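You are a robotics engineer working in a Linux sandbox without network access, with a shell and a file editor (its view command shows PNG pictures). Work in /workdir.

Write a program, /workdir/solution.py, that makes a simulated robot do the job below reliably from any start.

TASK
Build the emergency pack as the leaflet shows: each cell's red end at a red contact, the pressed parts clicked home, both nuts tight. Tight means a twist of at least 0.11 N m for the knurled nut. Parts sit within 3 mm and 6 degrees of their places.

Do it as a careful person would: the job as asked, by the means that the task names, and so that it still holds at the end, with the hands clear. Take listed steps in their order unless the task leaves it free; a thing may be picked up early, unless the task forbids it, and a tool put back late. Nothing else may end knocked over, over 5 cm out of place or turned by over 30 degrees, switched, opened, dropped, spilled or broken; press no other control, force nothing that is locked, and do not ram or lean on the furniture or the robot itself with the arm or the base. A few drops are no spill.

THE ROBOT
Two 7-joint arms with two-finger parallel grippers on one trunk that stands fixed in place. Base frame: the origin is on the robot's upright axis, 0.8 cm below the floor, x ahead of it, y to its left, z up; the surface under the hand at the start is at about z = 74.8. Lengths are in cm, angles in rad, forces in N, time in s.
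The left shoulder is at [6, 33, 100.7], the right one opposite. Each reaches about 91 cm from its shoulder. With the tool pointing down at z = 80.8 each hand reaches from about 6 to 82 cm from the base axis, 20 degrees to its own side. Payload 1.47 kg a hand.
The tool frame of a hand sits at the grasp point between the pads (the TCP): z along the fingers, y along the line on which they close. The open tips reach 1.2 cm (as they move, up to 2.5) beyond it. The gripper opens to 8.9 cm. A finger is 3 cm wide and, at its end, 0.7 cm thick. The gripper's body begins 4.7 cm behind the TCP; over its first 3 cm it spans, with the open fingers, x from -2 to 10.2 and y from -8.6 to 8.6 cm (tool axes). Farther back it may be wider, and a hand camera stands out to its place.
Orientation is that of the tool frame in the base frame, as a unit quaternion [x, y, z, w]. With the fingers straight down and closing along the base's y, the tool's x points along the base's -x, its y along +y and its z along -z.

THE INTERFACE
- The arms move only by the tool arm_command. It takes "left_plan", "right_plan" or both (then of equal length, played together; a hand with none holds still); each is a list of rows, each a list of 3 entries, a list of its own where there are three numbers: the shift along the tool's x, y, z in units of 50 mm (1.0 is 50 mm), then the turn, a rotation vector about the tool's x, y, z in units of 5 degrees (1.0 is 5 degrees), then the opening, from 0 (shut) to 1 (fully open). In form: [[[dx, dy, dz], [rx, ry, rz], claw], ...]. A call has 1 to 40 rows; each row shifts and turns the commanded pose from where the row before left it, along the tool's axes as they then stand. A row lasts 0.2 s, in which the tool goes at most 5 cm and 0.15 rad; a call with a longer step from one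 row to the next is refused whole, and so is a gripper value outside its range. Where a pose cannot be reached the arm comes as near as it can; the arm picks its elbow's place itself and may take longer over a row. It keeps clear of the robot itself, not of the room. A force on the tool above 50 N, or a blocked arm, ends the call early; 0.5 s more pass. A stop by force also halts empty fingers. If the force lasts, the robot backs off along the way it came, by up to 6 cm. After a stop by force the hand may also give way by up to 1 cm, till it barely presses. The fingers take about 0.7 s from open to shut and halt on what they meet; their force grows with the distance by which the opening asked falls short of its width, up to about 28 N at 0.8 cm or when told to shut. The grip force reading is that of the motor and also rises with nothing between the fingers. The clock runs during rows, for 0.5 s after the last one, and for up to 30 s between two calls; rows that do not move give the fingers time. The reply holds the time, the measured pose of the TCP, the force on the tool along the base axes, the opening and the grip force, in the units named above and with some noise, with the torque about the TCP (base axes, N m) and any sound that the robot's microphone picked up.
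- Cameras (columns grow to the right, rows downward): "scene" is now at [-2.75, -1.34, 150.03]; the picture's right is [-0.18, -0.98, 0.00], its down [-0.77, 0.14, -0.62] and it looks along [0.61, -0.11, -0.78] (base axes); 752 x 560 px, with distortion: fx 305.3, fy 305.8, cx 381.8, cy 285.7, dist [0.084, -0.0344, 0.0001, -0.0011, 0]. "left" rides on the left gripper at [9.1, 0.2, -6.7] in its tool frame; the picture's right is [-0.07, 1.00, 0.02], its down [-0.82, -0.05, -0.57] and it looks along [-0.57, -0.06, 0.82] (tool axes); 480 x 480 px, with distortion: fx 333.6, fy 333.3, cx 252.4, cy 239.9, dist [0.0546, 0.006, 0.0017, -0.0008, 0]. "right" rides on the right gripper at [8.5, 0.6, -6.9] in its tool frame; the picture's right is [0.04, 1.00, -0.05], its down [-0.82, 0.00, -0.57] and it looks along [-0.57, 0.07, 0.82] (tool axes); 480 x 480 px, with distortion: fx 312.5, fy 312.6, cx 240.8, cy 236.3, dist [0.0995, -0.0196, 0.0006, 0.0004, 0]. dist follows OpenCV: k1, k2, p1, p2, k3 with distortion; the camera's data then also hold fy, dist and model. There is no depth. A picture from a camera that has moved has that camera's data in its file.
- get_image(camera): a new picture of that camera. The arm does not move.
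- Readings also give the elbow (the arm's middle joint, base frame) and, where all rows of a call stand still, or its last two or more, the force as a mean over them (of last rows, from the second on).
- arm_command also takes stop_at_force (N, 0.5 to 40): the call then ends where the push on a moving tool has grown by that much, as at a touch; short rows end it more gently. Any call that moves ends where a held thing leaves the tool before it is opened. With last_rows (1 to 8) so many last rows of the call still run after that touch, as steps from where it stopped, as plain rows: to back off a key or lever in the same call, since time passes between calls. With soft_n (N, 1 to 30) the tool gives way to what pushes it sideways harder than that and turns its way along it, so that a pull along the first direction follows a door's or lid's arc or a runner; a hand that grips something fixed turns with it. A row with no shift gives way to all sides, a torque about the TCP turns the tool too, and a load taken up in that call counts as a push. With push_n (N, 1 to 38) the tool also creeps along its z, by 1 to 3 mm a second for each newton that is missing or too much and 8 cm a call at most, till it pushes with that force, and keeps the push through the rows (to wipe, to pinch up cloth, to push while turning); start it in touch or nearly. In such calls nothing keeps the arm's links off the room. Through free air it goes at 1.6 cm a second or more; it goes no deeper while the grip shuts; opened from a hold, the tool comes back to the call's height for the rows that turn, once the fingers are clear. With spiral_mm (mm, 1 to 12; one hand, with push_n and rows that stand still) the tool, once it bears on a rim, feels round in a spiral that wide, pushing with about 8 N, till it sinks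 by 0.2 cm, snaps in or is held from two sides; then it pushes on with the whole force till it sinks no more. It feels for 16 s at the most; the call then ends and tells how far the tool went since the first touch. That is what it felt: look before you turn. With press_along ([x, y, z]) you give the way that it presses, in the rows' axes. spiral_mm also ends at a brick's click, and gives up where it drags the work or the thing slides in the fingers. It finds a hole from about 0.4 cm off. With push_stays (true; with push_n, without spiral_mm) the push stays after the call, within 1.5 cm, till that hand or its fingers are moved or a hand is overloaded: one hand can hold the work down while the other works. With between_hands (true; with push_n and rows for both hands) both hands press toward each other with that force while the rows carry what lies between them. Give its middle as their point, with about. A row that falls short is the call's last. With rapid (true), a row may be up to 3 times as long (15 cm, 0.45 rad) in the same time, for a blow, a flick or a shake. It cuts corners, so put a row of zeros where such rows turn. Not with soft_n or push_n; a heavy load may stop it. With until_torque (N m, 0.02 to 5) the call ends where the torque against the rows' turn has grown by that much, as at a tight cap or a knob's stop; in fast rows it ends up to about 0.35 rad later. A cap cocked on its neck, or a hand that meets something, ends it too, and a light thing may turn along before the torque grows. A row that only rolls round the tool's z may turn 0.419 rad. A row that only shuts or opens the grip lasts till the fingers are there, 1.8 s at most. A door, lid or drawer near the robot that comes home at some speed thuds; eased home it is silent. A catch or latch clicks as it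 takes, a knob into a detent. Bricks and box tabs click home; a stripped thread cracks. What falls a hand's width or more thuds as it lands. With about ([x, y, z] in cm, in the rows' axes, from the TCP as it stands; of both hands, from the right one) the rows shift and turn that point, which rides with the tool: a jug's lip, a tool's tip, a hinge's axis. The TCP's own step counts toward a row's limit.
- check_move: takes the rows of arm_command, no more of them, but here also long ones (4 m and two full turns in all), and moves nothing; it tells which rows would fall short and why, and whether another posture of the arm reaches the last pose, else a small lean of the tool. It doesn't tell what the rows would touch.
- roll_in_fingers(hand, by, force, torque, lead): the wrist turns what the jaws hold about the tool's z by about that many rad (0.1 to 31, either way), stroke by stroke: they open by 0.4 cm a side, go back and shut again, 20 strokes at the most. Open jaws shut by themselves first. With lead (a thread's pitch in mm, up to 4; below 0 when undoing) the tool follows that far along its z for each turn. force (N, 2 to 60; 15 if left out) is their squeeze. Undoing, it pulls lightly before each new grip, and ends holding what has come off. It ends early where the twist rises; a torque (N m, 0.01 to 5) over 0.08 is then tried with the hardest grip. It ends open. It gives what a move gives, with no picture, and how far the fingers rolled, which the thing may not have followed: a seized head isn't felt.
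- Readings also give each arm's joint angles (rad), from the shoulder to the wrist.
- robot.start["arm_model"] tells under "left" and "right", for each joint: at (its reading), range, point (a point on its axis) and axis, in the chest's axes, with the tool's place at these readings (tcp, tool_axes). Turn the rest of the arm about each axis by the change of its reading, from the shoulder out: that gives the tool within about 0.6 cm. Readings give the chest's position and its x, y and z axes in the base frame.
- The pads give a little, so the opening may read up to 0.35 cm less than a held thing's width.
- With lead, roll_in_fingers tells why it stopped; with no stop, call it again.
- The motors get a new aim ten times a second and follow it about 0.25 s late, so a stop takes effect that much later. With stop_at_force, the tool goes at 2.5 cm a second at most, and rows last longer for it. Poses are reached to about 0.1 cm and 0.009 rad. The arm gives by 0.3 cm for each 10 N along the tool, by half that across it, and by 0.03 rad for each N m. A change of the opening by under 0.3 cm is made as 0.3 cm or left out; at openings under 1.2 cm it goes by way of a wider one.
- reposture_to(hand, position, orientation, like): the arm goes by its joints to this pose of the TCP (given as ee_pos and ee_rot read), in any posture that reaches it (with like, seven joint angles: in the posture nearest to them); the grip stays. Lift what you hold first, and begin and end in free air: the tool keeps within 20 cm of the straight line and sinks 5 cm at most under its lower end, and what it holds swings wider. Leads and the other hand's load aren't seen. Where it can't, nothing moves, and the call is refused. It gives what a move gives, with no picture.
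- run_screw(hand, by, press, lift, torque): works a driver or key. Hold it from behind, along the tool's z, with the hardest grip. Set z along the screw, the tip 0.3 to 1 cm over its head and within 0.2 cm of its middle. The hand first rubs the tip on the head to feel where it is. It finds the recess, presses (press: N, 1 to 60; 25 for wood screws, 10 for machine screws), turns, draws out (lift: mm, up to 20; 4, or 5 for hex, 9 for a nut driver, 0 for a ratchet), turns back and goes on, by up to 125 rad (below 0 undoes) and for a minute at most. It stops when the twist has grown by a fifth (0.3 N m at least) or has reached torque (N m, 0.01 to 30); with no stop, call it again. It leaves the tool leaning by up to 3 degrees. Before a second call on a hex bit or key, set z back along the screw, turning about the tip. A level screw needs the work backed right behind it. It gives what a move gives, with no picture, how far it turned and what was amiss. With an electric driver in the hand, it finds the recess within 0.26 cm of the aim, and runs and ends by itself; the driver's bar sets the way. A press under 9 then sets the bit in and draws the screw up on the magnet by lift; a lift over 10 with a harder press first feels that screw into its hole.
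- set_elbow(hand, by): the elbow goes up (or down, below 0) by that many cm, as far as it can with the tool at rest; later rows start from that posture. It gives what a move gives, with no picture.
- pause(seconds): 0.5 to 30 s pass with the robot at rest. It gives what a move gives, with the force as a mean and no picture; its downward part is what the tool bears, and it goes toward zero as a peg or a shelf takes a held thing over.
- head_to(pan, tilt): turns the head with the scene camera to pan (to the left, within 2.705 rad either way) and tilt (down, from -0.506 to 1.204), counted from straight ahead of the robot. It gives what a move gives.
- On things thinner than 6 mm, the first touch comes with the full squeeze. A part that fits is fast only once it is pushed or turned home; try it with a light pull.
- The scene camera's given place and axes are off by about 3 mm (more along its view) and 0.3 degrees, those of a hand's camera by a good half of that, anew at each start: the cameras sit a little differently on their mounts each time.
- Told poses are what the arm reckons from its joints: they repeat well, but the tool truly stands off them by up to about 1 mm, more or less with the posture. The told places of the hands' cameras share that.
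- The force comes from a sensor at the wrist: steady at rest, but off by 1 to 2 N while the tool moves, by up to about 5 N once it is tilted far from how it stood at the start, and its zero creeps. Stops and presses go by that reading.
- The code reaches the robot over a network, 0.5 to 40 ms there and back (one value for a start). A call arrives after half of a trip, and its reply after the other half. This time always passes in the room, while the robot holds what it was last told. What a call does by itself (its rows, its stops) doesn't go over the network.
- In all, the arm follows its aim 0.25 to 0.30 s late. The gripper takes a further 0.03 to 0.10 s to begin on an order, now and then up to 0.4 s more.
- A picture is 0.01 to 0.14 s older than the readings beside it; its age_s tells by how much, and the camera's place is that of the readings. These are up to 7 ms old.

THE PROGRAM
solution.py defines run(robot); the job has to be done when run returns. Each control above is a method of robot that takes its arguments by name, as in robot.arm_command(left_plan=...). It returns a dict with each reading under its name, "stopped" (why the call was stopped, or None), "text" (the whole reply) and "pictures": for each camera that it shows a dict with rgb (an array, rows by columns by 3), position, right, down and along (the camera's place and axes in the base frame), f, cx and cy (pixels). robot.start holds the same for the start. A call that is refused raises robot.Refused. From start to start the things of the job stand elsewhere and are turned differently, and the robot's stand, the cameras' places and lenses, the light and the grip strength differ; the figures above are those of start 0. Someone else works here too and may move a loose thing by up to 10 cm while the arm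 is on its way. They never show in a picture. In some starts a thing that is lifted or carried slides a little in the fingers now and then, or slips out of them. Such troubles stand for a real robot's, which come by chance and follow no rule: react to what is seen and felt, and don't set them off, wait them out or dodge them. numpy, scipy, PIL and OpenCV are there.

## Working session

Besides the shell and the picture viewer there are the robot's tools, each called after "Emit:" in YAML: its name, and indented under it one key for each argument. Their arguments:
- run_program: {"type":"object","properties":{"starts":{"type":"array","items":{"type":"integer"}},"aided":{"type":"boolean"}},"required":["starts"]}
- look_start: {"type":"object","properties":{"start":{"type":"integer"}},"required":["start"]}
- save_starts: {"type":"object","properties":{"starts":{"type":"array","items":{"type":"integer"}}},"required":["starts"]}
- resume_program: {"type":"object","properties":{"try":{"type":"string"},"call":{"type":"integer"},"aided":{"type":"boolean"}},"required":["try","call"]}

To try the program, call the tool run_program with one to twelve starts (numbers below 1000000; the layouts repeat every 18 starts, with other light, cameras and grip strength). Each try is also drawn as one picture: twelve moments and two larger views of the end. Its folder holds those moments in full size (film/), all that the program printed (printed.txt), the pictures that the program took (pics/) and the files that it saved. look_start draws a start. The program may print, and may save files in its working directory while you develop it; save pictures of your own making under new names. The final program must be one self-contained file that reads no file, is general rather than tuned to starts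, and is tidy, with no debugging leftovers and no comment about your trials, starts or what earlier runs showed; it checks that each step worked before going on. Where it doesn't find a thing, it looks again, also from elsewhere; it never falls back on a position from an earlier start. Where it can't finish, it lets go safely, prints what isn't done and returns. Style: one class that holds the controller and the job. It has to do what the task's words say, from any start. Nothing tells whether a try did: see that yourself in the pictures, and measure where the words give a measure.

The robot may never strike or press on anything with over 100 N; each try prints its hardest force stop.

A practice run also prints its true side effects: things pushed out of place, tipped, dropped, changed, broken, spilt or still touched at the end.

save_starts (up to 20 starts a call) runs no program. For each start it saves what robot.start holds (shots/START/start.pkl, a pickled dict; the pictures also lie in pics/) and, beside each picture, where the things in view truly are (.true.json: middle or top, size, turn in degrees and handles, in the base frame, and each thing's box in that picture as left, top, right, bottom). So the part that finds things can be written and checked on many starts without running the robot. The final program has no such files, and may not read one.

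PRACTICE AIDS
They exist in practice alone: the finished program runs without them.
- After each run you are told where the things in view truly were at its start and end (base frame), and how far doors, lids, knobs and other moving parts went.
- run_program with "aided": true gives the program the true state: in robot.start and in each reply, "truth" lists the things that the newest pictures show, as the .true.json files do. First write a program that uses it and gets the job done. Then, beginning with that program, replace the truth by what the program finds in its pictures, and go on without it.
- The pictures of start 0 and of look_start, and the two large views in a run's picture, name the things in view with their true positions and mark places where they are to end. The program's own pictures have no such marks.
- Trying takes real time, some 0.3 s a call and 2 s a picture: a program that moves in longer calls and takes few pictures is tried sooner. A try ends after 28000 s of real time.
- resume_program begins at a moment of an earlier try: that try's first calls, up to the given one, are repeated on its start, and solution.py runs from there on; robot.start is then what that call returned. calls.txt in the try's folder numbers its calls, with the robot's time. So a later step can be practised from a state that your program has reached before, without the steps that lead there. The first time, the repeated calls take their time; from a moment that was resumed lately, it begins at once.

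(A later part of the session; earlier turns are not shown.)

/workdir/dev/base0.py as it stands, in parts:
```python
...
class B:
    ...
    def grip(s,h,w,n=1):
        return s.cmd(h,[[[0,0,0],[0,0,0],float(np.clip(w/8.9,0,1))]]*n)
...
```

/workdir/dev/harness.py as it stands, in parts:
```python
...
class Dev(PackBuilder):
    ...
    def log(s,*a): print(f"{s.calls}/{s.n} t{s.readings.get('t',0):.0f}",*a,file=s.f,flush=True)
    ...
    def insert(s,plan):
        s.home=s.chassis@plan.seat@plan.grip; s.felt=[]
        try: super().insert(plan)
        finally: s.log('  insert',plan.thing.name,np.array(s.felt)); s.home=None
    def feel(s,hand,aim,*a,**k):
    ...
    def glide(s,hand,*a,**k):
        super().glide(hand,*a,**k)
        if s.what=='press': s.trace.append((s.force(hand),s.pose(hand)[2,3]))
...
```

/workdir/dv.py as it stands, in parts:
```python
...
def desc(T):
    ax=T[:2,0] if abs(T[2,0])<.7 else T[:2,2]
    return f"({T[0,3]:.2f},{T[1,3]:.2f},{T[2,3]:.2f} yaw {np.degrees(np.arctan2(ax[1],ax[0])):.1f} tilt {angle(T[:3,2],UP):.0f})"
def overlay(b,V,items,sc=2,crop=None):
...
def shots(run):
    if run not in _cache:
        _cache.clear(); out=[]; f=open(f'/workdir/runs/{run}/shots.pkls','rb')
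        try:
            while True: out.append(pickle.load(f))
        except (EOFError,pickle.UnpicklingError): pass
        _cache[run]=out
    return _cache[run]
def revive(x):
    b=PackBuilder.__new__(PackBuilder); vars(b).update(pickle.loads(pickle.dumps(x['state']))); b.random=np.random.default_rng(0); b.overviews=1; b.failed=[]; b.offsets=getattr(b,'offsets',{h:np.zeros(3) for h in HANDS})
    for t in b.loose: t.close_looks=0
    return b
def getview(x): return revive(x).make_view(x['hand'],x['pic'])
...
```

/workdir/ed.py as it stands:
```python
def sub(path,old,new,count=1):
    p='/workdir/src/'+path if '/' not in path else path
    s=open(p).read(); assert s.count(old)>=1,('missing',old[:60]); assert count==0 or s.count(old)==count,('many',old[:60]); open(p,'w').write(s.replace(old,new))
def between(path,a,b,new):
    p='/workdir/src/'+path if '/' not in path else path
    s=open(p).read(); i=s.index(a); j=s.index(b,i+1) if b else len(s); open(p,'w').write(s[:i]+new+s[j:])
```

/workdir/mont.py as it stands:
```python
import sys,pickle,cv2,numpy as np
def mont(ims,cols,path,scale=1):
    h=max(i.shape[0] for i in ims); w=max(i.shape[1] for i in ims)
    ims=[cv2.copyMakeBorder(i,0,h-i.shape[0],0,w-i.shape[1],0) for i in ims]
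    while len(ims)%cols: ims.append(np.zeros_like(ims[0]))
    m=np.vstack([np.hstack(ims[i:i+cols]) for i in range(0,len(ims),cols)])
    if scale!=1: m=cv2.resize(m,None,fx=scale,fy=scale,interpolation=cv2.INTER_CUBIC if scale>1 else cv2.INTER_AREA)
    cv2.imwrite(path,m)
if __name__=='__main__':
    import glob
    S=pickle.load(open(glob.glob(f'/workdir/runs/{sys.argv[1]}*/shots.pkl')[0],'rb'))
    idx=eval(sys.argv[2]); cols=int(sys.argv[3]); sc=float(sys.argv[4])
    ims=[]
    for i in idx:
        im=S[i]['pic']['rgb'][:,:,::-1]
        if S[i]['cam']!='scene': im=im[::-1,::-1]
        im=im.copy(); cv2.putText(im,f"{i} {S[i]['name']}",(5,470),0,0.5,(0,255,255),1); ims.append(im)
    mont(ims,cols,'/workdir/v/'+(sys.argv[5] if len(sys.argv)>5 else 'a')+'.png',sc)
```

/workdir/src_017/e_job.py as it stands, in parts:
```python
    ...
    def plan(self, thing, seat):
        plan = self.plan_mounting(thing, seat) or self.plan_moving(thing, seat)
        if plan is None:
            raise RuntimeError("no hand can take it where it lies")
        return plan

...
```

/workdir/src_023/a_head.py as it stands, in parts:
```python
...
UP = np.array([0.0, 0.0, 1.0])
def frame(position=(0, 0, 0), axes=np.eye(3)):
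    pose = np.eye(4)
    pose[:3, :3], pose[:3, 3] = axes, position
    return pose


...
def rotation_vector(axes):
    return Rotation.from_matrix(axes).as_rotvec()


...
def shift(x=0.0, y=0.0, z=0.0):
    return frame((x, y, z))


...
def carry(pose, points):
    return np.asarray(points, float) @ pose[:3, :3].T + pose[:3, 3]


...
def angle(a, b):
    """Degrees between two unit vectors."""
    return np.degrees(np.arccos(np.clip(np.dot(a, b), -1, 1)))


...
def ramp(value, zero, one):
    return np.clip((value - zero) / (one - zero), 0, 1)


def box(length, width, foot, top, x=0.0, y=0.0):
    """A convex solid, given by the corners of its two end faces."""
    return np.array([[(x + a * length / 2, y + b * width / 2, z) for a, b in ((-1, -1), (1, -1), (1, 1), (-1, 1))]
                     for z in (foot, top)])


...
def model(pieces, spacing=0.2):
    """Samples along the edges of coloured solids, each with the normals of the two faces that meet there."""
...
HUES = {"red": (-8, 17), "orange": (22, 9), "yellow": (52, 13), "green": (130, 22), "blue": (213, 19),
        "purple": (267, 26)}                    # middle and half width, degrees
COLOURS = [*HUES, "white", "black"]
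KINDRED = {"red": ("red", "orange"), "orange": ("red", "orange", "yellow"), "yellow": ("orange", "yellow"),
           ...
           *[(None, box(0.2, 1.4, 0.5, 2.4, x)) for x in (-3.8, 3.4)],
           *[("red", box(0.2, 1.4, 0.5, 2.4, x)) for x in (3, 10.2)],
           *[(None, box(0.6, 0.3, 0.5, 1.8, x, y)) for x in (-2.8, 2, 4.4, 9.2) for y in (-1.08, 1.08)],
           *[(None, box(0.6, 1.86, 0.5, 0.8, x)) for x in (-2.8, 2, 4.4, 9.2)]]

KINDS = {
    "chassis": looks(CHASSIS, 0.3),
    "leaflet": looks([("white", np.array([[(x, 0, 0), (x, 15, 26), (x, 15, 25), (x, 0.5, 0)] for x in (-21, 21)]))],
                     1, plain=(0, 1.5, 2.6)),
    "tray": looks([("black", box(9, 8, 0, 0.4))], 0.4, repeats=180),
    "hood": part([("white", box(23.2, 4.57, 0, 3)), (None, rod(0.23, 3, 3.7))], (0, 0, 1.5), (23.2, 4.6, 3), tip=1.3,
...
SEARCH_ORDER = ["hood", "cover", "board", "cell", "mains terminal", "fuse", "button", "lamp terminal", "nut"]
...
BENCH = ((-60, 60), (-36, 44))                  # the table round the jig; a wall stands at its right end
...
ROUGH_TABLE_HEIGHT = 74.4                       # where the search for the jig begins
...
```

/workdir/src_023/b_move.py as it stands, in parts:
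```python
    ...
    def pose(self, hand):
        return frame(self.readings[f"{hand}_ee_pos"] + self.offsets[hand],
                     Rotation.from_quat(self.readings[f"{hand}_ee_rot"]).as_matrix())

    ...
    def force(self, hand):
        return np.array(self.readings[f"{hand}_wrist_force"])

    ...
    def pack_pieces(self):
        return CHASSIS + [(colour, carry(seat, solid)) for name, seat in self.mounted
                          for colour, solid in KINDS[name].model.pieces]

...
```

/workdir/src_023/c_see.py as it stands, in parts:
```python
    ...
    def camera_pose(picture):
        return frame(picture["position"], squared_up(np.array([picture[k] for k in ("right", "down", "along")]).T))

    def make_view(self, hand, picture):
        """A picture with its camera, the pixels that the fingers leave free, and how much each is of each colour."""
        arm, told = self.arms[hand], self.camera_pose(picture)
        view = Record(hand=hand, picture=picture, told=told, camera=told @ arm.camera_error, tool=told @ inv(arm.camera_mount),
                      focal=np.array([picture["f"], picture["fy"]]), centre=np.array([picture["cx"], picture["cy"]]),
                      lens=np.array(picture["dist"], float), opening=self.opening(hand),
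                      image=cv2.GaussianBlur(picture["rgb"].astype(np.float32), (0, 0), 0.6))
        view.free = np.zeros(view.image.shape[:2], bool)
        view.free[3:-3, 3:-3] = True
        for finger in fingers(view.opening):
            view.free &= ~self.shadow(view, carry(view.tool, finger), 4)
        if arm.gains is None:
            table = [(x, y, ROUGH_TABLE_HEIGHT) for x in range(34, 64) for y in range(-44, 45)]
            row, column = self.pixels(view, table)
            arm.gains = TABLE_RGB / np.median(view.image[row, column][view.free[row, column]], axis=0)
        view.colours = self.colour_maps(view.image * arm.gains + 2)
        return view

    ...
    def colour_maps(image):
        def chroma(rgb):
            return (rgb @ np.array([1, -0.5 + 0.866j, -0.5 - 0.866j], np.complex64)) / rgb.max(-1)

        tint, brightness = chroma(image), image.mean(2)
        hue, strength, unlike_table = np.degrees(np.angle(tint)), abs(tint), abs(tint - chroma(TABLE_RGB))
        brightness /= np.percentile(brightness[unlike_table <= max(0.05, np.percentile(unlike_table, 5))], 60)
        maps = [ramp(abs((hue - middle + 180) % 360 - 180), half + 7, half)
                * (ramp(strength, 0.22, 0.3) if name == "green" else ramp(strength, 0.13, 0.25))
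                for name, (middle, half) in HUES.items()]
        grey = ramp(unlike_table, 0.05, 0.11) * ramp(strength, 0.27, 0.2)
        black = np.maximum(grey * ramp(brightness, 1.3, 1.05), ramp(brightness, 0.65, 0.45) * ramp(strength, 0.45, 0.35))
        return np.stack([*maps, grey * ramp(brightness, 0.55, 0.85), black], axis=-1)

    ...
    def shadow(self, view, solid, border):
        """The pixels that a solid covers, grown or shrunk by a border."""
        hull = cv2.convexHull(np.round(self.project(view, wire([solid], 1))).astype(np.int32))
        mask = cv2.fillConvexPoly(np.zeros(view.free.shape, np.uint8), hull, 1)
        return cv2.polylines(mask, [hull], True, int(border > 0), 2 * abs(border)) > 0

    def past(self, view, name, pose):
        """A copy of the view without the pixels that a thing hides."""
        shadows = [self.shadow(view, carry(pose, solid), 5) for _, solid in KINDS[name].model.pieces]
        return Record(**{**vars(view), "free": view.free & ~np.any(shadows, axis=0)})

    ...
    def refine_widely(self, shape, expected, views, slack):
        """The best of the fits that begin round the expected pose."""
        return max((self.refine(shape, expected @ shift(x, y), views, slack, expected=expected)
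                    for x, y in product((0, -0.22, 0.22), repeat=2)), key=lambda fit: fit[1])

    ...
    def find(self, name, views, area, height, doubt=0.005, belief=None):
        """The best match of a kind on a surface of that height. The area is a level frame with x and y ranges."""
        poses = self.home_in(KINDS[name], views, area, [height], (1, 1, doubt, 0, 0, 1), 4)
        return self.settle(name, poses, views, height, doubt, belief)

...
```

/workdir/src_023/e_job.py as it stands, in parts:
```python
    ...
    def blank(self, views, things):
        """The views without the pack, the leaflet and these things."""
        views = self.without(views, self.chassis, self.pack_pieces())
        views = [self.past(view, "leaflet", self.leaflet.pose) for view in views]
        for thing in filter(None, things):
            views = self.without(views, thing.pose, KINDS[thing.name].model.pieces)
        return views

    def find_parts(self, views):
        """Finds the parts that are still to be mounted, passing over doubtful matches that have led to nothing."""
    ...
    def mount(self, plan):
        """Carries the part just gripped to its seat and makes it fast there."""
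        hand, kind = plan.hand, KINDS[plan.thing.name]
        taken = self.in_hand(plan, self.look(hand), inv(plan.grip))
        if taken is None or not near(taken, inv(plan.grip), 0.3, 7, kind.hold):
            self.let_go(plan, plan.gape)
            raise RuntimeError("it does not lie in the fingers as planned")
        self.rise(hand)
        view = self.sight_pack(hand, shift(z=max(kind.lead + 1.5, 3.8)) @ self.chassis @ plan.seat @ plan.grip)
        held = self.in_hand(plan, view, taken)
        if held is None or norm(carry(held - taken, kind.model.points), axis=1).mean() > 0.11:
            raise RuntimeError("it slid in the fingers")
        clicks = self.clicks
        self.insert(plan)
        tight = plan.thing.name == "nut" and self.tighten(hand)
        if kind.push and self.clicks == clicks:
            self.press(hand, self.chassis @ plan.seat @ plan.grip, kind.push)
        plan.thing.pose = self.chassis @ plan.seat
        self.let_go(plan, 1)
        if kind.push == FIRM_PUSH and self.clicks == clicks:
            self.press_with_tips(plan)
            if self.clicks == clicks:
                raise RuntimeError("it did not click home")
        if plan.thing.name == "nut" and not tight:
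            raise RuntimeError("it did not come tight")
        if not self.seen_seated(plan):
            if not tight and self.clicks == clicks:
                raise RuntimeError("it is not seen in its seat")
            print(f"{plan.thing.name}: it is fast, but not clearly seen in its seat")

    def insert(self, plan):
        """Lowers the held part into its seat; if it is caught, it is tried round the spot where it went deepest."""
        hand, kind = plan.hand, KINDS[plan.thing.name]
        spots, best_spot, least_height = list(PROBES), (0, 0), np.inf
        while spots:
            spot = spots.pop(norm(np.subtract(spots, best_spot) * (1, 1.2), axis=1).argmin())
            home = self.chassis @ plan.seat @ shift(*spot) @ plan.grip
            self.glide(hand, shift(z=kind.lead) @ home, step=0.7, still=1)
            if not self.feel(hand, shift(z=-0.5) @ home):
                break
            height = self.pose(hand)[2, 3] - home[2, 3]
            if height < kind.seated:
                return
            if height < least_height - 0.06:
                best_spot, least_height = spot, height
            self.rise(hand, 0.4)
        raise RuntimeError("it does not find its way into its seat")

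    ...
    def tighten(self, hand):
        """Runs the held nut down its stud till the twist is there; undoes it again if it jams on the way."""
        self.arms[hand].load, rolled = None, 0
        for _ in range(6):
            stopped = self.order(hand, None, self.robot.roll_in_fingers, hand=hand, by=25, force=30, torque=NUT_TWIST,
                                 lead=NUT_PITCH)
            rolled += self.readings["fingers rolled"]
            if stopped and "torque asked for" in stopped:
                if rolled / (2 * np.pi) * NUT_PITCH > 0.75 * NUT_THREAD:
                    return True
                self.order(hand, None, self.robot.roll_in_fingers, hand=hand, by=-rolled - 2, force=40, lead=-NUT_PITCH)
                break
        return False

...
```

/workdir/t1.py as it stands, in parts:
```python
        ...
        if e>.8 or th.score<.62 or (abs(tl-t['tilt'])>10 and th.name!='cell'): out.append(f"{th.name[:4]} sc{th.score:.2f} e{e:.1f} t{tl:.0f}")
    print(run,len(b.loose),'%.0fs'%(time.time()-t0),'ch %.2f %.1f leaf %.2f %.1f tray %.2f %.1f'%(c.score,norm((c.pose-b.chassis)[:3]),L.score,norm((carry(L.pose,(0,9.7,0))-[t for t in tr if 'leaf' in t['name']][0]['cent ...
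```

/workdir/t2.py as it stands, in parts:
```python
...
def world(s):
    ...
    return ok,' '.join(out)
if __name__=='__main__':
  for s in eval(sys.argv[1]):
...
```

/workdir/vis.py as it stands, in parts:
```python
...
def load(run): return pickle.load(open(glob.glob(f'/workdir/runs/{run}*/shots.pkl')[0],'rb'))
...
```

View /workdir/v/a.png

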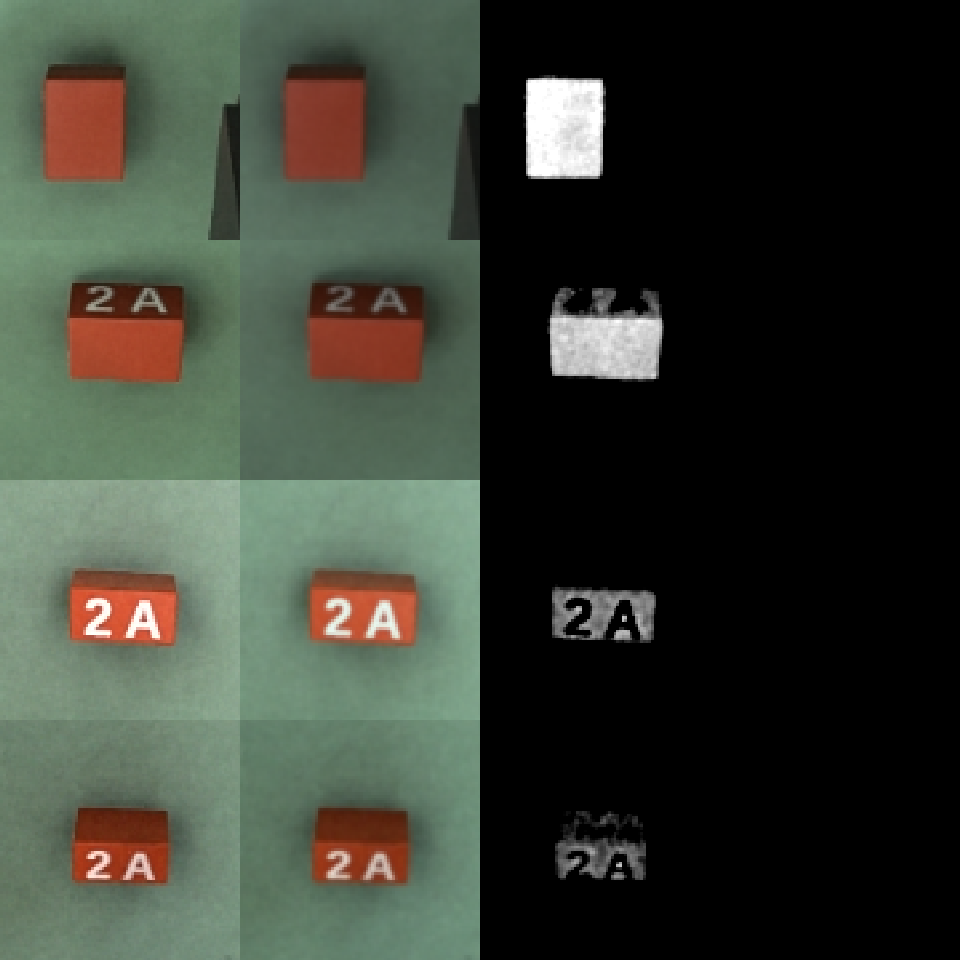

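```bash
cd /workdir && cat > t21.py <<'E'
# hue statistics per part and run, from the views at the seat checks and inspections
from dv import *
import os
def chroma(rgb): return (rgb @ np.array([1, -0.5 + 0.866j, -0.5 - 0.866j], np.complex64)) / rgb.max(-1)
out={}
runs=sorted(os.path.dirname(f).split('/')[-1] for f in glob.glob('runs/*/shots.pkls') if int(f.split('/')[1][:3])>=int(sys.argv[1]))
for run in runs:
    S=shots(run)
    for i,x in enumerate(S[:-1]):
        if not x['what'].startswith('inspect') or S[i+1]['what']==x['what']: continue
        name=x['what'][8:]; st=S[i+1]['state']; c=[t for t in st['loose'] if t.name==name]
        if not c or S[i+1]['what']!='take': continue
        th=min(c,key=lambda t:norm((t.pose-x['state']['arms'][x['hand']].aim)[:2,3]))
        b=revive(x); V=getview(x); P=KINDS[name].model.pieces; im=V.image*b.arms[x['hand']].gains+2
        for k,(col,solid) in enumerate(P):
            if not col: continue
            m=b.shadow(V,carry(th.pose,solid),-2)&V.free
            for j,(c2,s2) in enumerate(P):
                if j!=k and (j>k or name=='cell'): m&=~b.shadow(V,carry(th.pose,s2),2) if name not in('cover','nut') else True
            if m.sum()<50: continue
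            t=chroma(im[m]); 
            if col in HUES: t=t[abs(t)>.6*np.percentile(abs(t),80)]
            h=(np.degrees(np.angle(t))-HUES.get(col,(180,))[0]+180)%360-180+HUES.get(col,(180,))[0]
            out.setdefault((name,col),[]).append((run,x['hand'],*np.percentile(h,(10,50,90)),np.median(abs(t)),V.colours[m][:,COLOURS.index(col)].mean()))
pickle.dump(out,open('/tmp/hues.pkl','wb'))
for k,v in out.items():
    A=np.array([r[2:] for r in v]); print(k,len(v),HUES.get(k[1]),'hue med: mean %.1f sd %.1f min %.0f max %.0f | p10 min %.0f p90 max %.0f | strength %.2f..%.2f | map'%(A[:,1].mean(),A[:,1].std(),A[:,1].min(),A[:,1].max(),A[:,0].min(),A[:,2].max(),A[:,3].min(),A[:,3].max()),[(v[j][0][:3]+'/'+v[j][0][9:],round(float(A[j,4]),2)) for j in A[:,4].argsort()[:4]])
E
OMP_NUM_THREADS=1 timeout 570 python3 t21.py 17
```

```text
('board', 'blue') 60 (213, 19) hue med: mean 228.1 sd 5.2 min 217 max 240 | p10 min 215 p90 max 244 | strength 0.27..0.60 | map [('020/39', 0.13), ('020/39', 0.15), ('023/58', 0.21), ('023/54', 0.27)]
('board', 'yellow') 60 (52, 13) hue med: mean 46.3 sd 4.3 min 38 max 54 | p10 min 36 p90 max 60 | strength 0.47..0.79 | map [('021/4', 0.53), ('023/53', 0.55), ('017/40', 0.56), ('017/44', 0.56)]
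('fuse', 'red') 61 (-8, 17) hue med: mean 4.5 sd 5.3 min -6 max 13 | p10 min -10 p90 max 16 | strength 0.60..0.83 | map [('023/62', 0.4), ('023/58', 0.4), ('020/41', 0.53), ('021/14', 0.56)]
('cell', 'purple') 99 (267, 26) hue med: mean 261.2 sd 5.5 min 249 max 277 | p10 min 109 p90 max 282 | strength 0.30..0.54 | map [('021/13', 0.81), ('021/4', 0.82), ('020/30', 0.85), ('020/30', 0.85)]
('cell', 'red') 99 (-8, 17) hue med: mean 2.1 sd 6.1 min -12 max 14 | p10 min -16 p90 max 20 | strength 0.57..0.81 | map [('021/10', 0.2), ('021/11', 0.24), ('023/62', 0.36), ('021/10', 0.36)]
('mains terminal', 'orange') 47 (22, 9) hue med: mean 22.4 sd 5.6 min 5 max 34 | p10 min 3 p90 max 36 | strength 0.53..0.78 | map [('023/53', 0.36), ('020/23', 0.47), ('020/35', 0.71), ('020/21', 0.72)]
('lamp terminal', 'green') 47 (130, 22) hue med: mean 130.3 sd 8.5 min 112 max 147 | p10 min 108 p90 max 149 | strength 0.36..0.63 | map [('017/41', 0.8), ('020/39', 0.81), ('021/0', 0.81), ('020/40', 0.81)]
('hood', 'white') 46 None hue med: mean 181.2 sd 91.6 min 11 max 336 | p10 min 2 p90 max 358 | strength 0.02..0.15 | map [('021/15', 0.93), ('017/36', 0.94), ('020/23', 0.94), ('017/46', 0.95)]
('button', 'yellow') 45 (52, 13) hue med: mean 48.2 sd 4.5 min 39 max 56 | p10 min 37 p90 max 62 | strength 0.55..0.91 | map [('020/19', 0.9), ('017/44', 0.99), ('023/60', 0.99), ('020/23', 1.0)]
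('cover', 'blue') 93 (213, 19) hue med: mean 220.8 sd 5.7 min 209 max 233 | p10 min 196 p90 max 234 | strength 0.36..0.66 | map [('023/53', 0.87), ('023/53', 0.87), ('017/49', 0.95), ('017/45', 0.97)]
('nut', 'black') 80 None hue med: mean 165.7 sd 90.9 min 19 max 336 | p10 min 5 p90 max 353 | strength 0.01..0.15 | map [('023/58', 0.96), ('021/15', 0.96), ('023/56', 0.98), ('023/57', 0.99)]
```

```bash
cd /workdir && python3 - <<'E'
import pickle,numpy as np
np.set_printoptions(suppress=True,precision=2,linewidth=170)
o=pickle.load(open('/tmp/hues.pkl','rb')); keys=[k for k in o if k[1] not in('white','black')]
runs=sorted({r[0] for v in o.values() for r in v})
M=np.array([[np.mean([r[3] for r in o[k] if r[0]==run] or [np.nan]) for k in keys] for run in runs])
ok=~np.isnan(M).any(1); print(keys, ok.sum()); print(np.corrcoef(M[ok].T)); d=M[:,5]-M[:,2]; print('terminal-fuse',np.nanmean(d),np.nanstd(d),np.nanmin(d)); d=M[:,3]-M[:,0]; print('purple-board',np.nanmean(d),np.nanstd(d),np.nanmin(d))
E
grep -n "fuse\|insert\|pack" runs/023_start54/log.txt | head -24 | cut -c1-260; sed -n 4,16p runs/023_start53/log.txt | cut -c1-250
```

```text
[('board', 'blue'), ('board', 'yellow'), ('fuse', 'red'), ('cell', 'purple'), ('cell', 'red'), ('mains terminal', 'orange'), ('lamp terminal', 'green'), ('button', 'yellow'), ('cover', 'blue')] 37
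[[ 1.   -0.12  0.08 -0.14 -0.49 -0.21  0.36 -0.4   0.62]
 [-0.12  1.    0.06 -0.36  0.06  0.32 -0.11  0.54 -0.42]
 [ 0.08  0.06  1.    0.26  0.2   0.2   0.01 -0.14  0.11]
 [-0.14 -0.36  0.26  1.    0.62 -0.1  -0.34 -0.41 -0.01]
 [-0.49  0.06  0.2   0.62  1.    0.05 -0.39  0.13 -0.45]
 [-0.21  0.32  0.2  -0.1   0.05  1.    0.53  0.26 -0.28]
 [ 0.36 -0.11  0.01 -0.34 -0.39  0.53  1.   -0.04  0.27]
 [-0.4   0.54 -0.14 -0.41  0.13  0.26 -0.04  1.   -0.25]
 [ 0.62 -0.42  0.11 -0.01 -0.45 -0.28  0.27 -0.25  1.  ]]
terminal-fuse 18.319015677769976 7.137460712655852 4.44293212890625
purple-board 33.471446657937676 7.79126313983277 19.183611551920592
1:33/8 t53   pack left moved (-0.00,-0.19,0.10 yaw -0.1 tilt 0.0) sup 0.79
2:42/10 t68   pack right moved (0.24,0.01,0.01 yaw -0.1 tilt 0.0) sup 0.70
4:42/10 t68 parts hood0.52[71.  3.] cover0.93[50. 28.] cover0.92[ 38. -40.] board0.74[ 49. -27.] cell0.80[76. 28.] cell0.82[64. 29.] mains0.89[52. 18.] fuse0.83[ 64. -25.] butto0.80[ 58. -44.] lamp 0.84[50. -6.] nut0.82[ 75. -37.] nut0.75[ 49. -14.]
8:60/15 t113   pack right moved (0.06,0.02,0.00 yaw 0.0 tilt 0.0) sup 0.67
10:62/15 t118   insert board [0.14]
14:81/18 t141  inspect fuse right (63.48,-25.06,73.46 yaw 13.6 tilt 90.0) d 0.9 sc [0.92] no truth
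26:105/20 t182  inspect fuse right (46.38,1.77,72.97 yaw 119.4 tilt 0.0) d 0.6 sc [0.89] no truth
28:109/21 t189   held fuse first [-0.07 -0.   -0.07] [ 0.   3.9 -0. ] sup 0.37 no truth
29:116/23 t197   pack right moved (0.02,0.02,-0.00 yaw -0.0 tilt 0.0) sup 0.65
30:116/23 t197   held fuse second [-0.04 -0.   -0.04] [ 0.  -1.6 -0. ] sup 0.77 no truth
32:209/23 t367   insert fuse [0.7  0.52 0.63 0.62 0.66 0.62 0.54 0.91 0.66 0.62 0.61 0.84 0.61 0.57 0.91 0.61 0.62 0.63 0.89 0.75 0.89 0.61 0.89 0.9  0.61 0.92 0.64 0.9  0.66 0.92 0.78]
33:209/23 t367 TROUBLE fuse it does not find its way into its seat
37:222/25 t386  inspect fuse right (46.52,1.67,72.98 yaw 119.3 tilt 0.0) d 0.2 sc [0.9] no truth
39:226/26 t393   held fuse first [-0.11 -0.   -0.11] [ 0.   0.8 -0. ] sup 0.63 no truth
41:233/28 t400   pack right moved (0.00,-0.01,-0.00 yaw 0.2 tilt 0.0) sup 0.69
42:233/28 t400   held fuse second [ 0. -0.  0.] [ 0.   0.7 -0. ] sup 0.80 no truth
59:326/28 t564   insert fuse [0.87 0.85 0.85 0.88 0.75 0.68 0.69 0.61 0.59 0.67 0.66 0.67 0.71 0.58 0.67 0.65 0.71 0.81 0.83 0.89 0.88 0.9  0.67 0.9  0.9  0.89 0.89 0.9  0.9  0.9  0.91]
60:326/28 t564 TROUBLE fuse it does not find its way into its seat
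64:342/30 t591  inspect fuse right (46.56,1.62,72.97 yaw -61.3 tilt 0.0) d 0.1 sc [0.9] no truth
66:346/31 t597   held fuse first [0. 0. 0.] [ 0.   2.4 -0. ] sup 0.86 no truth
67:353/33 t605   pack right moved (-0.09,-0.06,0.00 yaw -0.2 tilt 0.0) sup 0.63
68:353/33 t605   held fuse second [ 0. -0.  0.] [-0.   0.9  0. ] sup 0.90 no truth
69:355/33 t611   insert fuse [0.14]
72:364/34 t621  seat fuse (0.01,-0.06,0.00 yaw -0.1 tilt 0.0) sup 0.90 no truth
42/10 t66 parts hood0.85[74. 15.] cover0.95[ 48. -32.] cover0.77[ 71. -30.] board0.79[43.  8.] cell0.87[68. 41.] cell0.82[50. 44.] mains0.96[ 53. -28.] fuse0.94[43. 15.] butto0.95[46. -1.] lamp 0.93[53. 33.] nut0.89[78. -9.] nut0.91[ 80. -29.]
52/12 t94  inspect board left (42.43,7.58,73.04 yaw -147.6 tilt 0.0) d 0.2 sc [0.82] no truth
55/12 t101  take left mount gape 1.8 w 2.21/2.20 g 27.7 off [0.01 0.   0.08] [ 2.33 -0.02  0.51 -1.96]
56/13 t101   held board first [-0.01 -0.01 -0.01] [ 0.  -0.4  0. ] sup 0.41 no truth
64/15 t110   pack left moved (0.05,0.03,-0.00 yaw -0.1 tilt 0.0) sup 0.82
64/15 t110   held board second [-0.05  0.   -0.06] [ 0.  -1.8 -0.1] sup 0.80 no truth
64/15 t110 TROUBLE board it slid in the fingers
65/15 t111    | stopped in row 3 (left hand): the held thing left the tool; the commanded pose is now the measured one [-0.2  0.   0.2] w 0.0 z 83.90
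90/21 t143 parts hood0.88[74. 15.] cover0.96[ 48. -32.] cover0.65[ 70. -28.] board0.45[ 79. -58.] cell0.89[68. 41.] cell0.85[50. 44.] mains0.89[ 53. -28.] fuse0.92[43. 15.] butto0.96[46. -1.] lamp 0.95[53. 33.] nut0.92[ 80. -29.] nut0.93[78. -9.]
90/21 t143 TROUBLE board no hand can take it where it lies
115/27 t204 parts hood0.89[74. 15.] cover0.96[ 48. -32.] cover0.66[ 70. -28.] board0.44[ 47. -64.] cell0.90[50. 44.] cell0.87[68. 41.] mains0.94[ 53. -28.] fuse0.93[43. 15.] butto0.95[46. -1.] lamp 0.94[53. 33.] nut0.91[78. -9.] nut0.93[ 80. -29.]
115/27 t204 TROUBLE board no hand can take it where it lies
139/33 t262 parts hood0.89[74. 15.] cover0.96[ 48. -32.] cover0.69[ 68. -30.] board0.51[63.  8.] cell0.87[68. 41.] cell0.77[50. 44.] mains0.93[ 53. -28.] fuse0.93[43. 15.] butto0.96[46. -1.] lamp 0.96[53. 33.] nut0.93[78. -9.] nut0.93[ 80. -29.]
```

```bash
cd /workdir && sed -n '26,28p;37,39p;64,66p' runs/023_start54/log.txt | cut -c1-200; cat > /tmp/s.py <<'E'
import sys; sys.path.insert(0,'/workdir')
from dv import *
run='023_start54'; S=shots(run); ims=[]
for i in (19,20,22,24,25,27,29,30,32):
    x=S[i]; b=revive(x); V=getview(x); L=b.arms[x['hand']].load
    if L: P=V.tool@inv(L.grip)
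    else: P=[t for t in S[i+1]['state']['loose'] if t.name=='fuse'][0].pose
    ims.append(overlay(b,V,[(KINDS['fuse'].model,P)],3,330))
mont(ims,3,'/workdir/v/a.png',1)
print(desc(b.arms['right'].camera_error),b.arms['right'].camera_error[:3,3])
E
OMP_NUM_THREADS=1 python3 /tmp/s.py
```

```text
105/20 t182  inspect fuse right (46.38,1.77,72.97 yaw 119.4 tilt 0.0) d 0.6 sc [0.89] no truth
108/20 t189  take right mount gape 1.8 w 2.01/2.00 g 28.4 off [ 0.   -0.    0.07] [1.99 0.02 0.64 1.75]
109/21 t189   held fuse first [-0.07 -0.   -0.07] [ 0.   3.9 -0. ] sup 0.37 no truth
222/25 t386  inspect fuse right (46.52,1.67,72.98 yaw 119.3 tilt 0.0) d 0.2 sc [0.9] no truth
225/25 t393  take right mount gape 1.8 w 2.01/2.00 g 28.0 off [ 0.13 -0.    0.06] [1.99 0.04 0.64 1.74]
226/26 t393   held fuse first [-0.11 -0.   -0.11] [ 0.   0.8 -0. ] sup 0.63 no truth
342/30 t591  inspect fuse right (46.56,1.62,72.97 yaw -61.3 tilt 0.0) d 0.1 sc [0.9] no truth
345/30 t597  take right mount gape 1.8 w 2.01/2.00 g 27.5 off [0.02 0.   0.03] [ 1.99 -0.06  0.64 -1.33]
346/31 t597   held fuse first [0. 0. 0.] [ 0.   2.4 -0. ] sup 0.86 no truth
(0.12,-0.16,-0.24 yaw -0.0 tilt 0) [ 0.12 -0.16 -0.24]
```

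View /workdir/v/a.png

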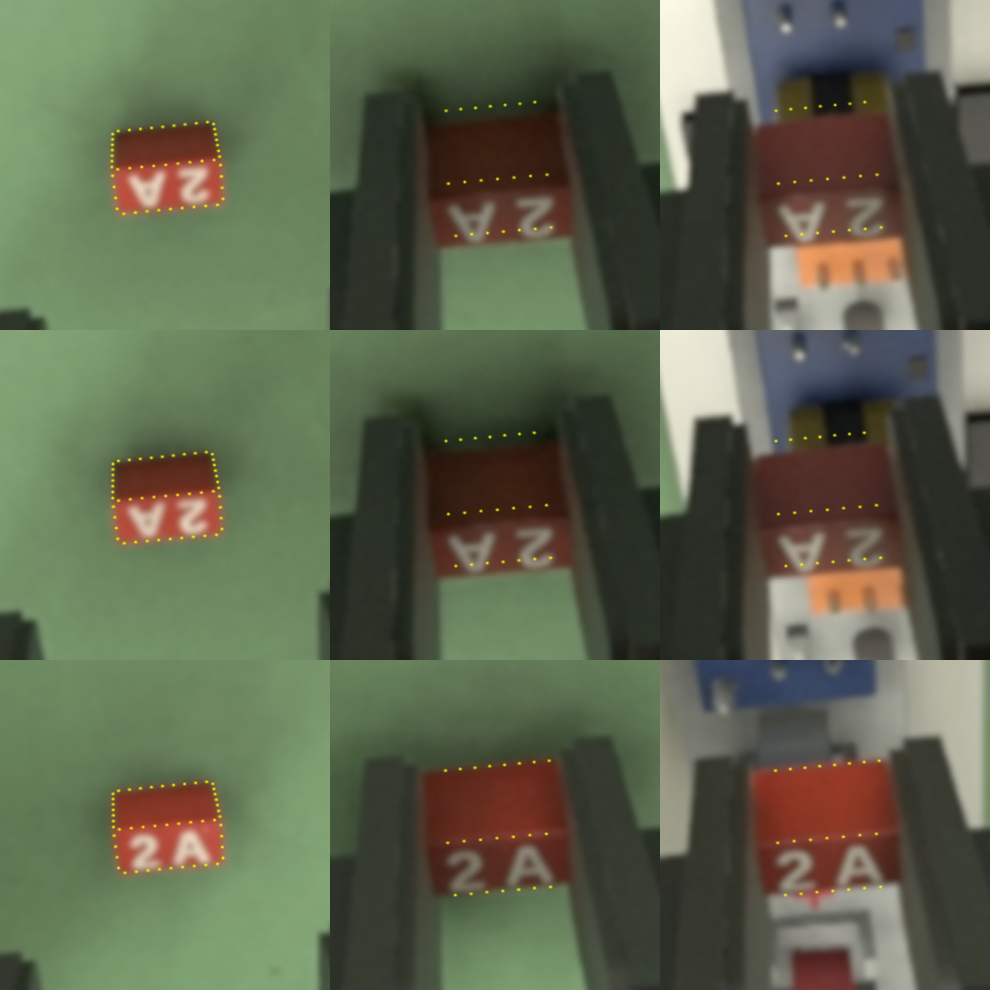

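```bash
cd /workdir && cat > /tmp/s.py <<'E'
import sys; sys.path.insert(0,'/workdir')
from dv import *
run='023_start54'; S=shots(run); ims=[]; M=KINDS['fuse'].model
for k in (19,24,29):
    P=[t for t in S[k+1]['state']['loose'] if t.name=='fuse'][0].pose
    for i in (k-1,k,k+1):
        x=S[i]; b=revive(x); V=getview(x)
        Q,s=b.refine_widely(M,P,[V],(1,1,.005,.05,.05,5)); arm=b.arms['right']
        print(i,desc(inv(P)@Q),'%.2f'%s,'age',x['pic'].get('age_s'),'tool vs pose',(inv(b.pose('right'))@V.tool)[:3,3],'vs aim',(inv(arm.aim)@V.tool)[:3,3],np.degrees(rotation_vector((inv(arm.aim)@V.tool)[:3,:3])))
        ims.append(overlay(b,V,[(M,P)],5 if i<=k else 3,330))
for i in (13,14,21,22,26,27,31,32):
    x=S[i]; b=revive(x); V=getview(x); L=b.arms['right'].load; V=b.past(V,L.thing.name,V.tool@inv(L.grip)); C=S[23]['state']['chassis']
    Q,s=b.refine_widely(model(b.pack_pieces(),.3),C,[V],(.3,.3,.003,.01,.01,.5)); print(i,desc(inv(C@shift(-5.6))@Q@shift(-5.6)),'%.2f'%s,'tool vs pose',(inv(b.pose('right'))@V.tool)[:3,3])
print(b.offsets)
mont(ims,3,'/workdir/v/a.png',1)
E
OMP_NUM_THREADS=1 python3 /tmp/s.py
```

```text
18 (-0.01,-0.01,0.00 yaw 0.4 tilt 0) 0.89 age 0.096 tool vs pose [ 0.11 -0.    0.03] vs aim [0.18 0.03 0.06] [0.1  0.04 0.26]
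19 (0.01,0.01,0.00 yaw -0.0 tilt 0) 0.80 age 0.104 tool vs pose [0.11 0.01 0.01] vs aim [0.15 0.08 0.01] [0.12 0.02 0.25]
20 (0.08,0.00,-0.00 yaw 0.1 tilt 0) 0.71 age 0.101 tool vs pose [ 0.15 -0.    0.01] vs aim [0.16 0.04 0.08] [0.24 0.   0.09]
23 (-0.01,0.00,0.00 yaw 0.0 tilt 0) 0.91 age 0.096 tool vs pose [0.14 0.03 0.06] vs aim [0.29 0.02 0.02] [ 0.25  0.13 -0.2 ]
24 (0.01,-0.00,0.00 yaw 0.4 tilt 0) 0.78 age 0.114 tool vs pose [0.15 0.04 0.01] vs aim [ 0.32 -0.05  0.02] [ 0.28  0.11 -0.17]
25 (0.08,0.00,0.00 yaw 0.2 tilt 0) 0.68 age 0.115 tool vs pose [0.13 0.05 0.02] vs aim [0.27 0.04 0.08] [0.16 0.14 0.24]
28 (-0.00,-0.00,0.00 yaw 0.0 tilt 0) 0.82 age 0.094 tool vs pose [-0.09 -0.04 -0.01] vs aim [-0.09 -0.05  0.01] [-0.28  0.11  0.14]
29 (0.01,0.00,0.00 yaw 0.2 tilt 0) 0.90 age 0.112 tool vs pose [-0.07 -0.04  0.  ] vs aim [-0.05 -0.07 -0.03] [-0.29  0.11  0.15]
30 (0.06,0.00,-0.00 yaw 0.8 tilt 0) 0.69 age 0.109 tool vs pose [-0.08 -0.05  0.  ] vs aim [-0.06 -0.04  0.03] [-0.26  0.1   0.02]
13 (-0.00,0.00,-0.00 yaw 0.1 tilt 0) 0.76 tool vs pose [ 0.13 -0.01  0.  ]
14 (-0.01,-0.04,0.00 yaw -0.0 tilt 0) 0.72 tool vs pose [ 0.18 -0.03  0.01]
21 (0.03,-0.00,0.00 yaw 0.1 tilt 0) 0.70 tool vs pose [ 0.16 -0.01  0.01]
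22 (-0.01,0.00,0.00 yaw -0.1 tilt 0) 0.68 tool vs pose [ 0.12 -0.04  0.02]
26 (0.02,-0.03,0.00 yaw 0.3 tilt 0) 0.69 tool vs pose [0.14 0.01 0.  ]
27 (-0.00,-0.01,0.00 yaw 0.0 tilt 0) 0.68 tool vs pose [ 0.14 -0.06 -0.  ]
31 (-0.08,-0.02,0.00 yaw -0.3 tilt 0) 0.72 tool vs pose [-0.1   0.03 -0.02]
32 (-0.10,-0.06,-0.00 yaw -0.1 tilt 0) 0.70 tool vs pose [-0.07  0.    0.04]
{'left': array([ 0.  , -0.12,  0.  ]), 'right': array([-0.  ,  0.12, -0.  ])}
```

```bash
cd /workdir && cat > t22.py <<'E'
from dv import *
import os
for run in sorted(os.path.dirname(f).split('/')[-1] for f in glob.glob(f'runs/{sys.argv[1]}*/shots.pkls')):
    S=shots(run); E=[]
    for x in S[10:]:
        b=revive(x); D=inv(b.arms[x['hand']].aim)@b.pose(x['hand']); E.append(np.r_[D[:3,3],np.degrees(rotation_vector(D[:3,:3]))])
    E=np.array(E); big=[(i+10,S[i+10]['what'][:9],E[i,:3].round(2).tolist()) for i in np.flatnonzero(norm(E[:,:2],axis=1)>.15)]
    print(run,'mean',E.mean(0),'sd',E.std(0),big[:4])
E
OMP_NUM_THREADS=1 python3 t22.py 023; grep -h "stopped\|touch" runs/023_start54/log.txt | head -5 | cut -c1-250; sed -n '43,50p' runs/023_start54/log.txt | cut -c1-200
```

```text
023_start52 mean [ 0.    0.    0.03  0.04 -0.01 -0.03] sd [0.03 0.03 0.05 0.13 0.15 0.15] []
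023_start53 mean [ 0.    0.    0.03 -0.    0.02  0.02] sd [0.03 0.03 0.05 0.12 0.14 0.12] []
023_start54 mean [ 0.01 -0.01  0.03 -0.03 -0.03  0.02] sd [0.05 0.04 0.05 0.12 0.13 0.14] [(np.int64(23), 'inspect f', [0.16, -0.01, -0.03]), (np.int64(24), 'inspect f', [0.17, -0.08, 0.01]), (np.int64(27), 'seat fuse', [0.08, -0.15, 0.06])]
023_start55 mean [-0.    0.    0.03 -0.01  0.01  0.01] sd [0.03 0.03 0.06 0.14 0.13 0.14] []
023_start56 mean [-0.    0.01  0.04 -0.03  0.01 -0.  ] sd [0.03 0.04 0.06 0.13 0.13 0.13] []
023_start57 mean [ 0.    0.    0.03  0.01 -0.02 -0.03] sd [0.03 0.03 0.06 0.14 0.12 0.1 ] []
023_start58 mean [0.   0.   0.03 0.01 0.01 0.01] sd [0.03 0.03 0.06 0.11 0.14 0.13] []
023_start59 mean [ 0.01  0.    0.04 -0.03  0.04 -0.01] sd [0.03 0.03 0.06 0.12 0.11 0.14] []
023_start60 mean [ 0.   -0.    0.04  0.01 -0.03  0.03] sd [0.04 0.03 0.06 0.12 0.14 0.15] []
023_start61 mean [ 0.    0.    0.02  0.01 -0.01 -0.01] sd [0.03 0.03 0.05 0.11 0.12 0.14] []
023_start62 mean [ 0.    0.    0.02  0.03  0.02 -0.03] sd [0.03 0.03 0.05 0.13 0.13 0.13] []
023_start63 mean [-0.   -0.    0.   -0.03  0.02  0.03] sd [0.03 0.03 0.03 0.14 0.13 0.11] []
93/18 t164    touch 0.85 above aim [1.6 0.3 1.4]
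215/23 t379    touch 0.85 above aim [ 0.8 -0.2  0.9]
332/28 t578    touch 0.85 above aim [ 0.4 -0.5  0.6]
429/42 t716    touch 0.83 above aim [-0.4  0.2  1.2]
486/51 t797    touch 0.13 above aim [ 0.  -0.4  0.8]
260/28 t448    OFF right (0.18,-0.08,-0.06 yaw 0.2 tilt 0.3) [ 0.66  0.71 -0.15  1.57  0.13  0.87  2.04]
263/28 t454    OFF right (0.15,-0.14,-0.01 yaw 0.2 tilt 0.3) [ 0.65  0.71 -0.16  1.57  0.13  0.87  2.04]
273/28 t472    OFF right (0.18,-0.08,-0.09 yaw 0.2 tilt 0.3) [ 0.66  0.7  -0.16  1.56  0.13  0.89  2.04]
276/28 t478    OFF right (0.16,-0.12,-0.05 yaw 0.2 tilt 0.3) [ 0.66  0.69 -0.16  1.57  0.13  0.88  2.03]
281/28 t488    OFF right (0.17,-0.12,-0.03 yaw 0.2 tilt 0.3) [ 0.66  0.72 -0.16  1.56  0.13  0.87  2.04]
291/28 t504    OFF right (0.21,-0.10,-0.01 yaw 0.2 tilt 0.3) [ 0.66  0.7  -0.16  1.55  0.13  0.89  2.03]
293/28 t508    OFF right (0.21,-0.05,-0.02 yaw 0.2 tilt 0.3) [ 0.66  0.71 -0.16  1.56  0.13  0.88  2.03]
302/28 t524    OFF right (0.24,-0.01,-0.03 yaw 0.2 tilt 0.3) [ 0.66  0.72 -0.16  1.55  0.14  0.88  2.04]
```

```bash
cd /workdir && grep -h "changed by as much" runs/0*/printed.txt runs/0*/log.txt | sed 's/[0-9.-]\+/N/g' | cut -c1-420 | sed 's/.*stopped/stopped/' | cut -c1-330 | sort | uniq -c | sort -rn | head -5; ls *.py
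```

```text
     37 stopped in row N (right hand): the force on the tool changed by as much as was asked; the commanded pose now lies on the row's line, as far along as the tool got
      9 stopped in row N (left hand): the force on the tool changed by as much as was asked; the commanded pose now lies on the row's line, as far along as the tool got
c1.py
c2.py
cam.py
dv.py
ed.py
fing.py
g1.py
g2.py
g3.py
meas.py
mont.py
sm.py
solution.py
st.py
t1.py
t10.py
t11.py
t12.py
t13.py
t14.py
t15.py
t2.py
t20.py
t21.py
t22.py
t3.py
t4.py
t5.py
t6.py
t7.py
t8.py
t9.py
tools_truth.py
vis.py
x.py
```

```bash
cd /workdir && cat > /tmp/e2.py <<'E'
import sys; sys.path.insert(0,'/workdir')
from ed import *
sub('c_see.py','arm, told = self.arms[hand], self.camera_pose(picture)','arm, told = self.arms[hand], frame(self.offsets[hand]) @ self.camera_pose(picture)')
between('a_head.py','HUES =','COLOURS =','''HUES = {"red": (3.5, 11), "orange": (22.5, 11), "yellow": (48, 9), "green": (130, 17), "blue": (224, 13),
        "purple": (263, 13)}                    # middle and usual spread, degrees
''')
sub('c_see.py','''        maps = [ramp(abs((hue - middle + 180) % 360 - 180), half + 7, half)
''','''        maps = [np.interp(abs((hue - middle + 180) % 360 - 180), (spread, 1.75 * spread, 1.75 * spread + 7), (1, 0.75, 0))
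''')
sub('c_see.py','for name, (middle, half) in HUES.items()]','for name, (middle, spread) in HUES.items()]')
sub('a_head.py','''           *[("red", box(0.2, 1.4, 0.5, 2.4, x)) for x in (3, 10.2)],
''','')
sub('a_head.py','''0.8, x)) for x in (-2.8, 2, 4.4, 9.2)]]''','''0.8, x)) for x in (-2.8, 2, 4.4, 9.2)],
           *[("red", box(0.2, 1.4, 0.5, 2.4, x)) for x in (3, 10.2)]]''')
sub('e_job.py','''            self.glide(hand, shift(z=kind.lead) @ home, step=0.7, still=1)
''','''            self.glide(hand, shift(z=kind.lead) @ home, step=0.7, still=1)
            arm.aim = frame((self.pose(hand) - arm.aim)[:3, 3] * (0.4, 0.4, 0)) @ arm.aim    # touches make it drift
''')
sub('e_job.py','''        hand, kind = plan.hand, KINDS[plan.thing.name]
        spots, best_spot''','''        hand, arm, kind = plan.hand, self.arms[plan.hand], KINDS[plan.thing.name]
        spots, best_spot''')
sub('/workdir/dev/harness.py',"finally: s.log('  insert',plan.thing.name,np.array(s.felt)); s.home=None","finally: s.log('  insert',plan.thing.name,np.array(s.felt)); s.log('  spot',(inv(s.home)@s.arms[plan.hand].aim)[:2,3],(inv(s.home)@s.pose(plan.hand))[:2,3],s.force(plan.hand)@s.home[:3,:3],plan.hand,'%.0f'%plan.grip[0,0]); s.home=None")
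E
python3 /tmp/e2.py; cat > t1b.py <<'E'
# survey replay against the layout tables; also the score of a second (false) match of each kind
from t2 import *
import os
W={}
def lay(s):
    f=f'/tmp/lay{s}.pkl'
    if not os.path.exists(f): pickle.dump([(t.name,carry(t.pose,KINDS[t.name].model.middle)[:2]) for t in world(s).loose],open(f,'wb'))
    return pickle.load(open(f,'rb'))
def survey(run):
    S=shots(run); b=revive(S[min(10,len(S)-1)]); views=[]
    for x in S[:6]: b.readings=x['state']['readings']; views.append(b.make_view(x['hand'],x['pic']))
    return b,views
if __name__=='__main__':
  for run in sys.argv[1:]:
    b,views=survey(run); t0=time.time(); L=lay(int(run.split('start')[1])%18)
    c=b.find("chassis", views, (np.eye(4), ((40, 85), (-35, 35))), ROUGH_TABLE_HEIGHT, doubt=1)
    b.find_parts(views); out=[]
    for th in b.loose:
        e=min([norm(p-carry(th.pose,KINDS[th.name].model.middle)[:2]) for n,p in L if n==th.name],default=-1)
        if e>.9 or th.score<.66: out.append(f"{th.name[:4]} sc{th.score:.2f} e{e:.1f} t{angle(th.pose[:3,2],UP):.0f}")
    false=[]
    for n in SEARCH_ORDER:
        V=b.blank(views,[b.tray]+[t for t in b.loose if SEARCH_ORDER.index(t.name)<=SEARCH_ORDER.index(n)]); f=b.find(n,V,(b.chassis,BENCH),b.table)
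        m=min([t.merit for t in b.loose if t.name==n],default=0)
        if f.score>.5 or m-f.merit<.2: false.append(f"{n[:4]}{f.score:.2f}/{m-f.merit:.2f}@{min(L,key=lambda l:norm(l[1]-f.pose[:2,3]))[0][:4] if min(norm(l[1]-f.pose[:2,3]) for l in L)<3 else carry(inv(b.chassis),f.pose[:3,3])[:2].round()}")
    print(run,len(b.loose),'ch %.2f %.1f'%(c.score,norm((c.pose-b.chassis)[:3])),*out,'|',*false,flush=True)
E
export OMP_NUM_THREADS=1; R=($(cd runs; ls -d 023_* 020_*)); (timeout 570 python3 t1b.py ${R[@]:0:12} > /tmp/a.txt 2>&1 & timeout 570 python3 t1b.py ${R[@]:12} > /tmp/b.txt 2>&1; wait); cut -c1-200 /tmp/a.txt /tmp/b.txt
```

```text
020_start19 12 ch 0.84 0.1 cove sc0.73 e1.5 t90 | hood0.54/0.46@[-18.  38.] cove0.52/0.21@boar main0.56/0.58@fuse
020_start20 12 ch 0.87 0.0 | butt0.52/0.45@[-61. -29.]
020_start21 12 ch 0.87 0.1 | hood0.53/0.51@[-10.  36.]
020_start23 12 ch 0.89 0.2 hood sc0.84 e9.8 t0 cove sc0.84 e10.0 t0 cove sc0.78 e9.9 t0 boar sc0.90 e9.8 t0 cell sc0.84 e9.8 t0 cell sc0.79 e9.7 t0 main sc0.90 e9.7 t0 fuse sc0.90 e9.9 t90 butt sc0.93
020_start25 12 ch 0.77 0.1 | hood0.53/0.42@[-13.  28.]
020_start30 12 ch 0.84 0.1 | cove0.67/0.28@boar main0.62/0.62@fuse nut0.61/0.49@[-27.  24.]
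020_start34 12 ch 0.81 0.1 hood sc0.61 e0.2 t0 | main0.56/0.64@fuse
020_start35 12 ch 0.83 0.0 | hood0.55/0.73@[-18.  33.] main0.52/0.66@fuse
020_start39 12 ch 0.77 0.1 | main0.67/0.38@fuse
020_start40 12 ch 0.76 0.2 | hood0.53/0.49@[-20.  34.] cove0.52/0.42@boar butt0.53/0.48@[-61. -30.] nut0.59/0.41@[-22.  23.]
020_start41 12 ch 0.75 0.1 | main0.55/0.52@fuse nut0.52/0.52@[-24.  24.]
020_start51 12 ch 0.84 0.0 | cove0.51/0.62@boar main0.56/0.78@fuse nut0.53/0.61@[-19.  34.]
023_start52 12 ch 0.88 0.1 | nut0.56/0.48@[-33.  -9.]
023_start53 12 ch 0.70 0.1 |
023_start54 12 ch 0.62 0.3 hood sc0.58 e0.3 t6 cove sc0.92 e1.2 t0 butt sc0.81 e1.0 t0 |
023_start55 12 ch 0.73 0.2 cell sc0.64 e0.2 t0 |
023_start56 12 ch 0.87 0.1 | hood0.52/0.50@[-19.  34.]
023_start57 12 ch 0.81 0.1 |
023_start58 12 ch 0.80 0.1 | hood0.52/0.59@[-20.  32.] main0.57/0.46@fuse
023_start59 12 ch 0.84 0.2 hood sc0.85 e10.1 t0 cove sc0.94 e10.2 t0 cove sc0.91 e10.1 t0 boar sc0.88 e10.1 t0 cell sc0.90 e10.1 t0 cell sc0.82 e10.0 t0 main sc0.95 e10.1 t0 fuse sc0.87 e10.2 t90 butt
023_start60 12 ch 0.79 0.2 | main0.59/0.58@fuse nut0.55/0.49@[-26.  36.]
023_start61 12 ch 0.80 0.1 | main0.72/0.47@fuse
023_start62 12 ch 0.72 0.1 | hood0.55/0.57@[-11.  35.] main0.68/0.32@fuse nut0.52/0.43@[-16.  26.]
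023_start63 12 ch 0.85 0.2 | main0.62/0.68@fuse
```

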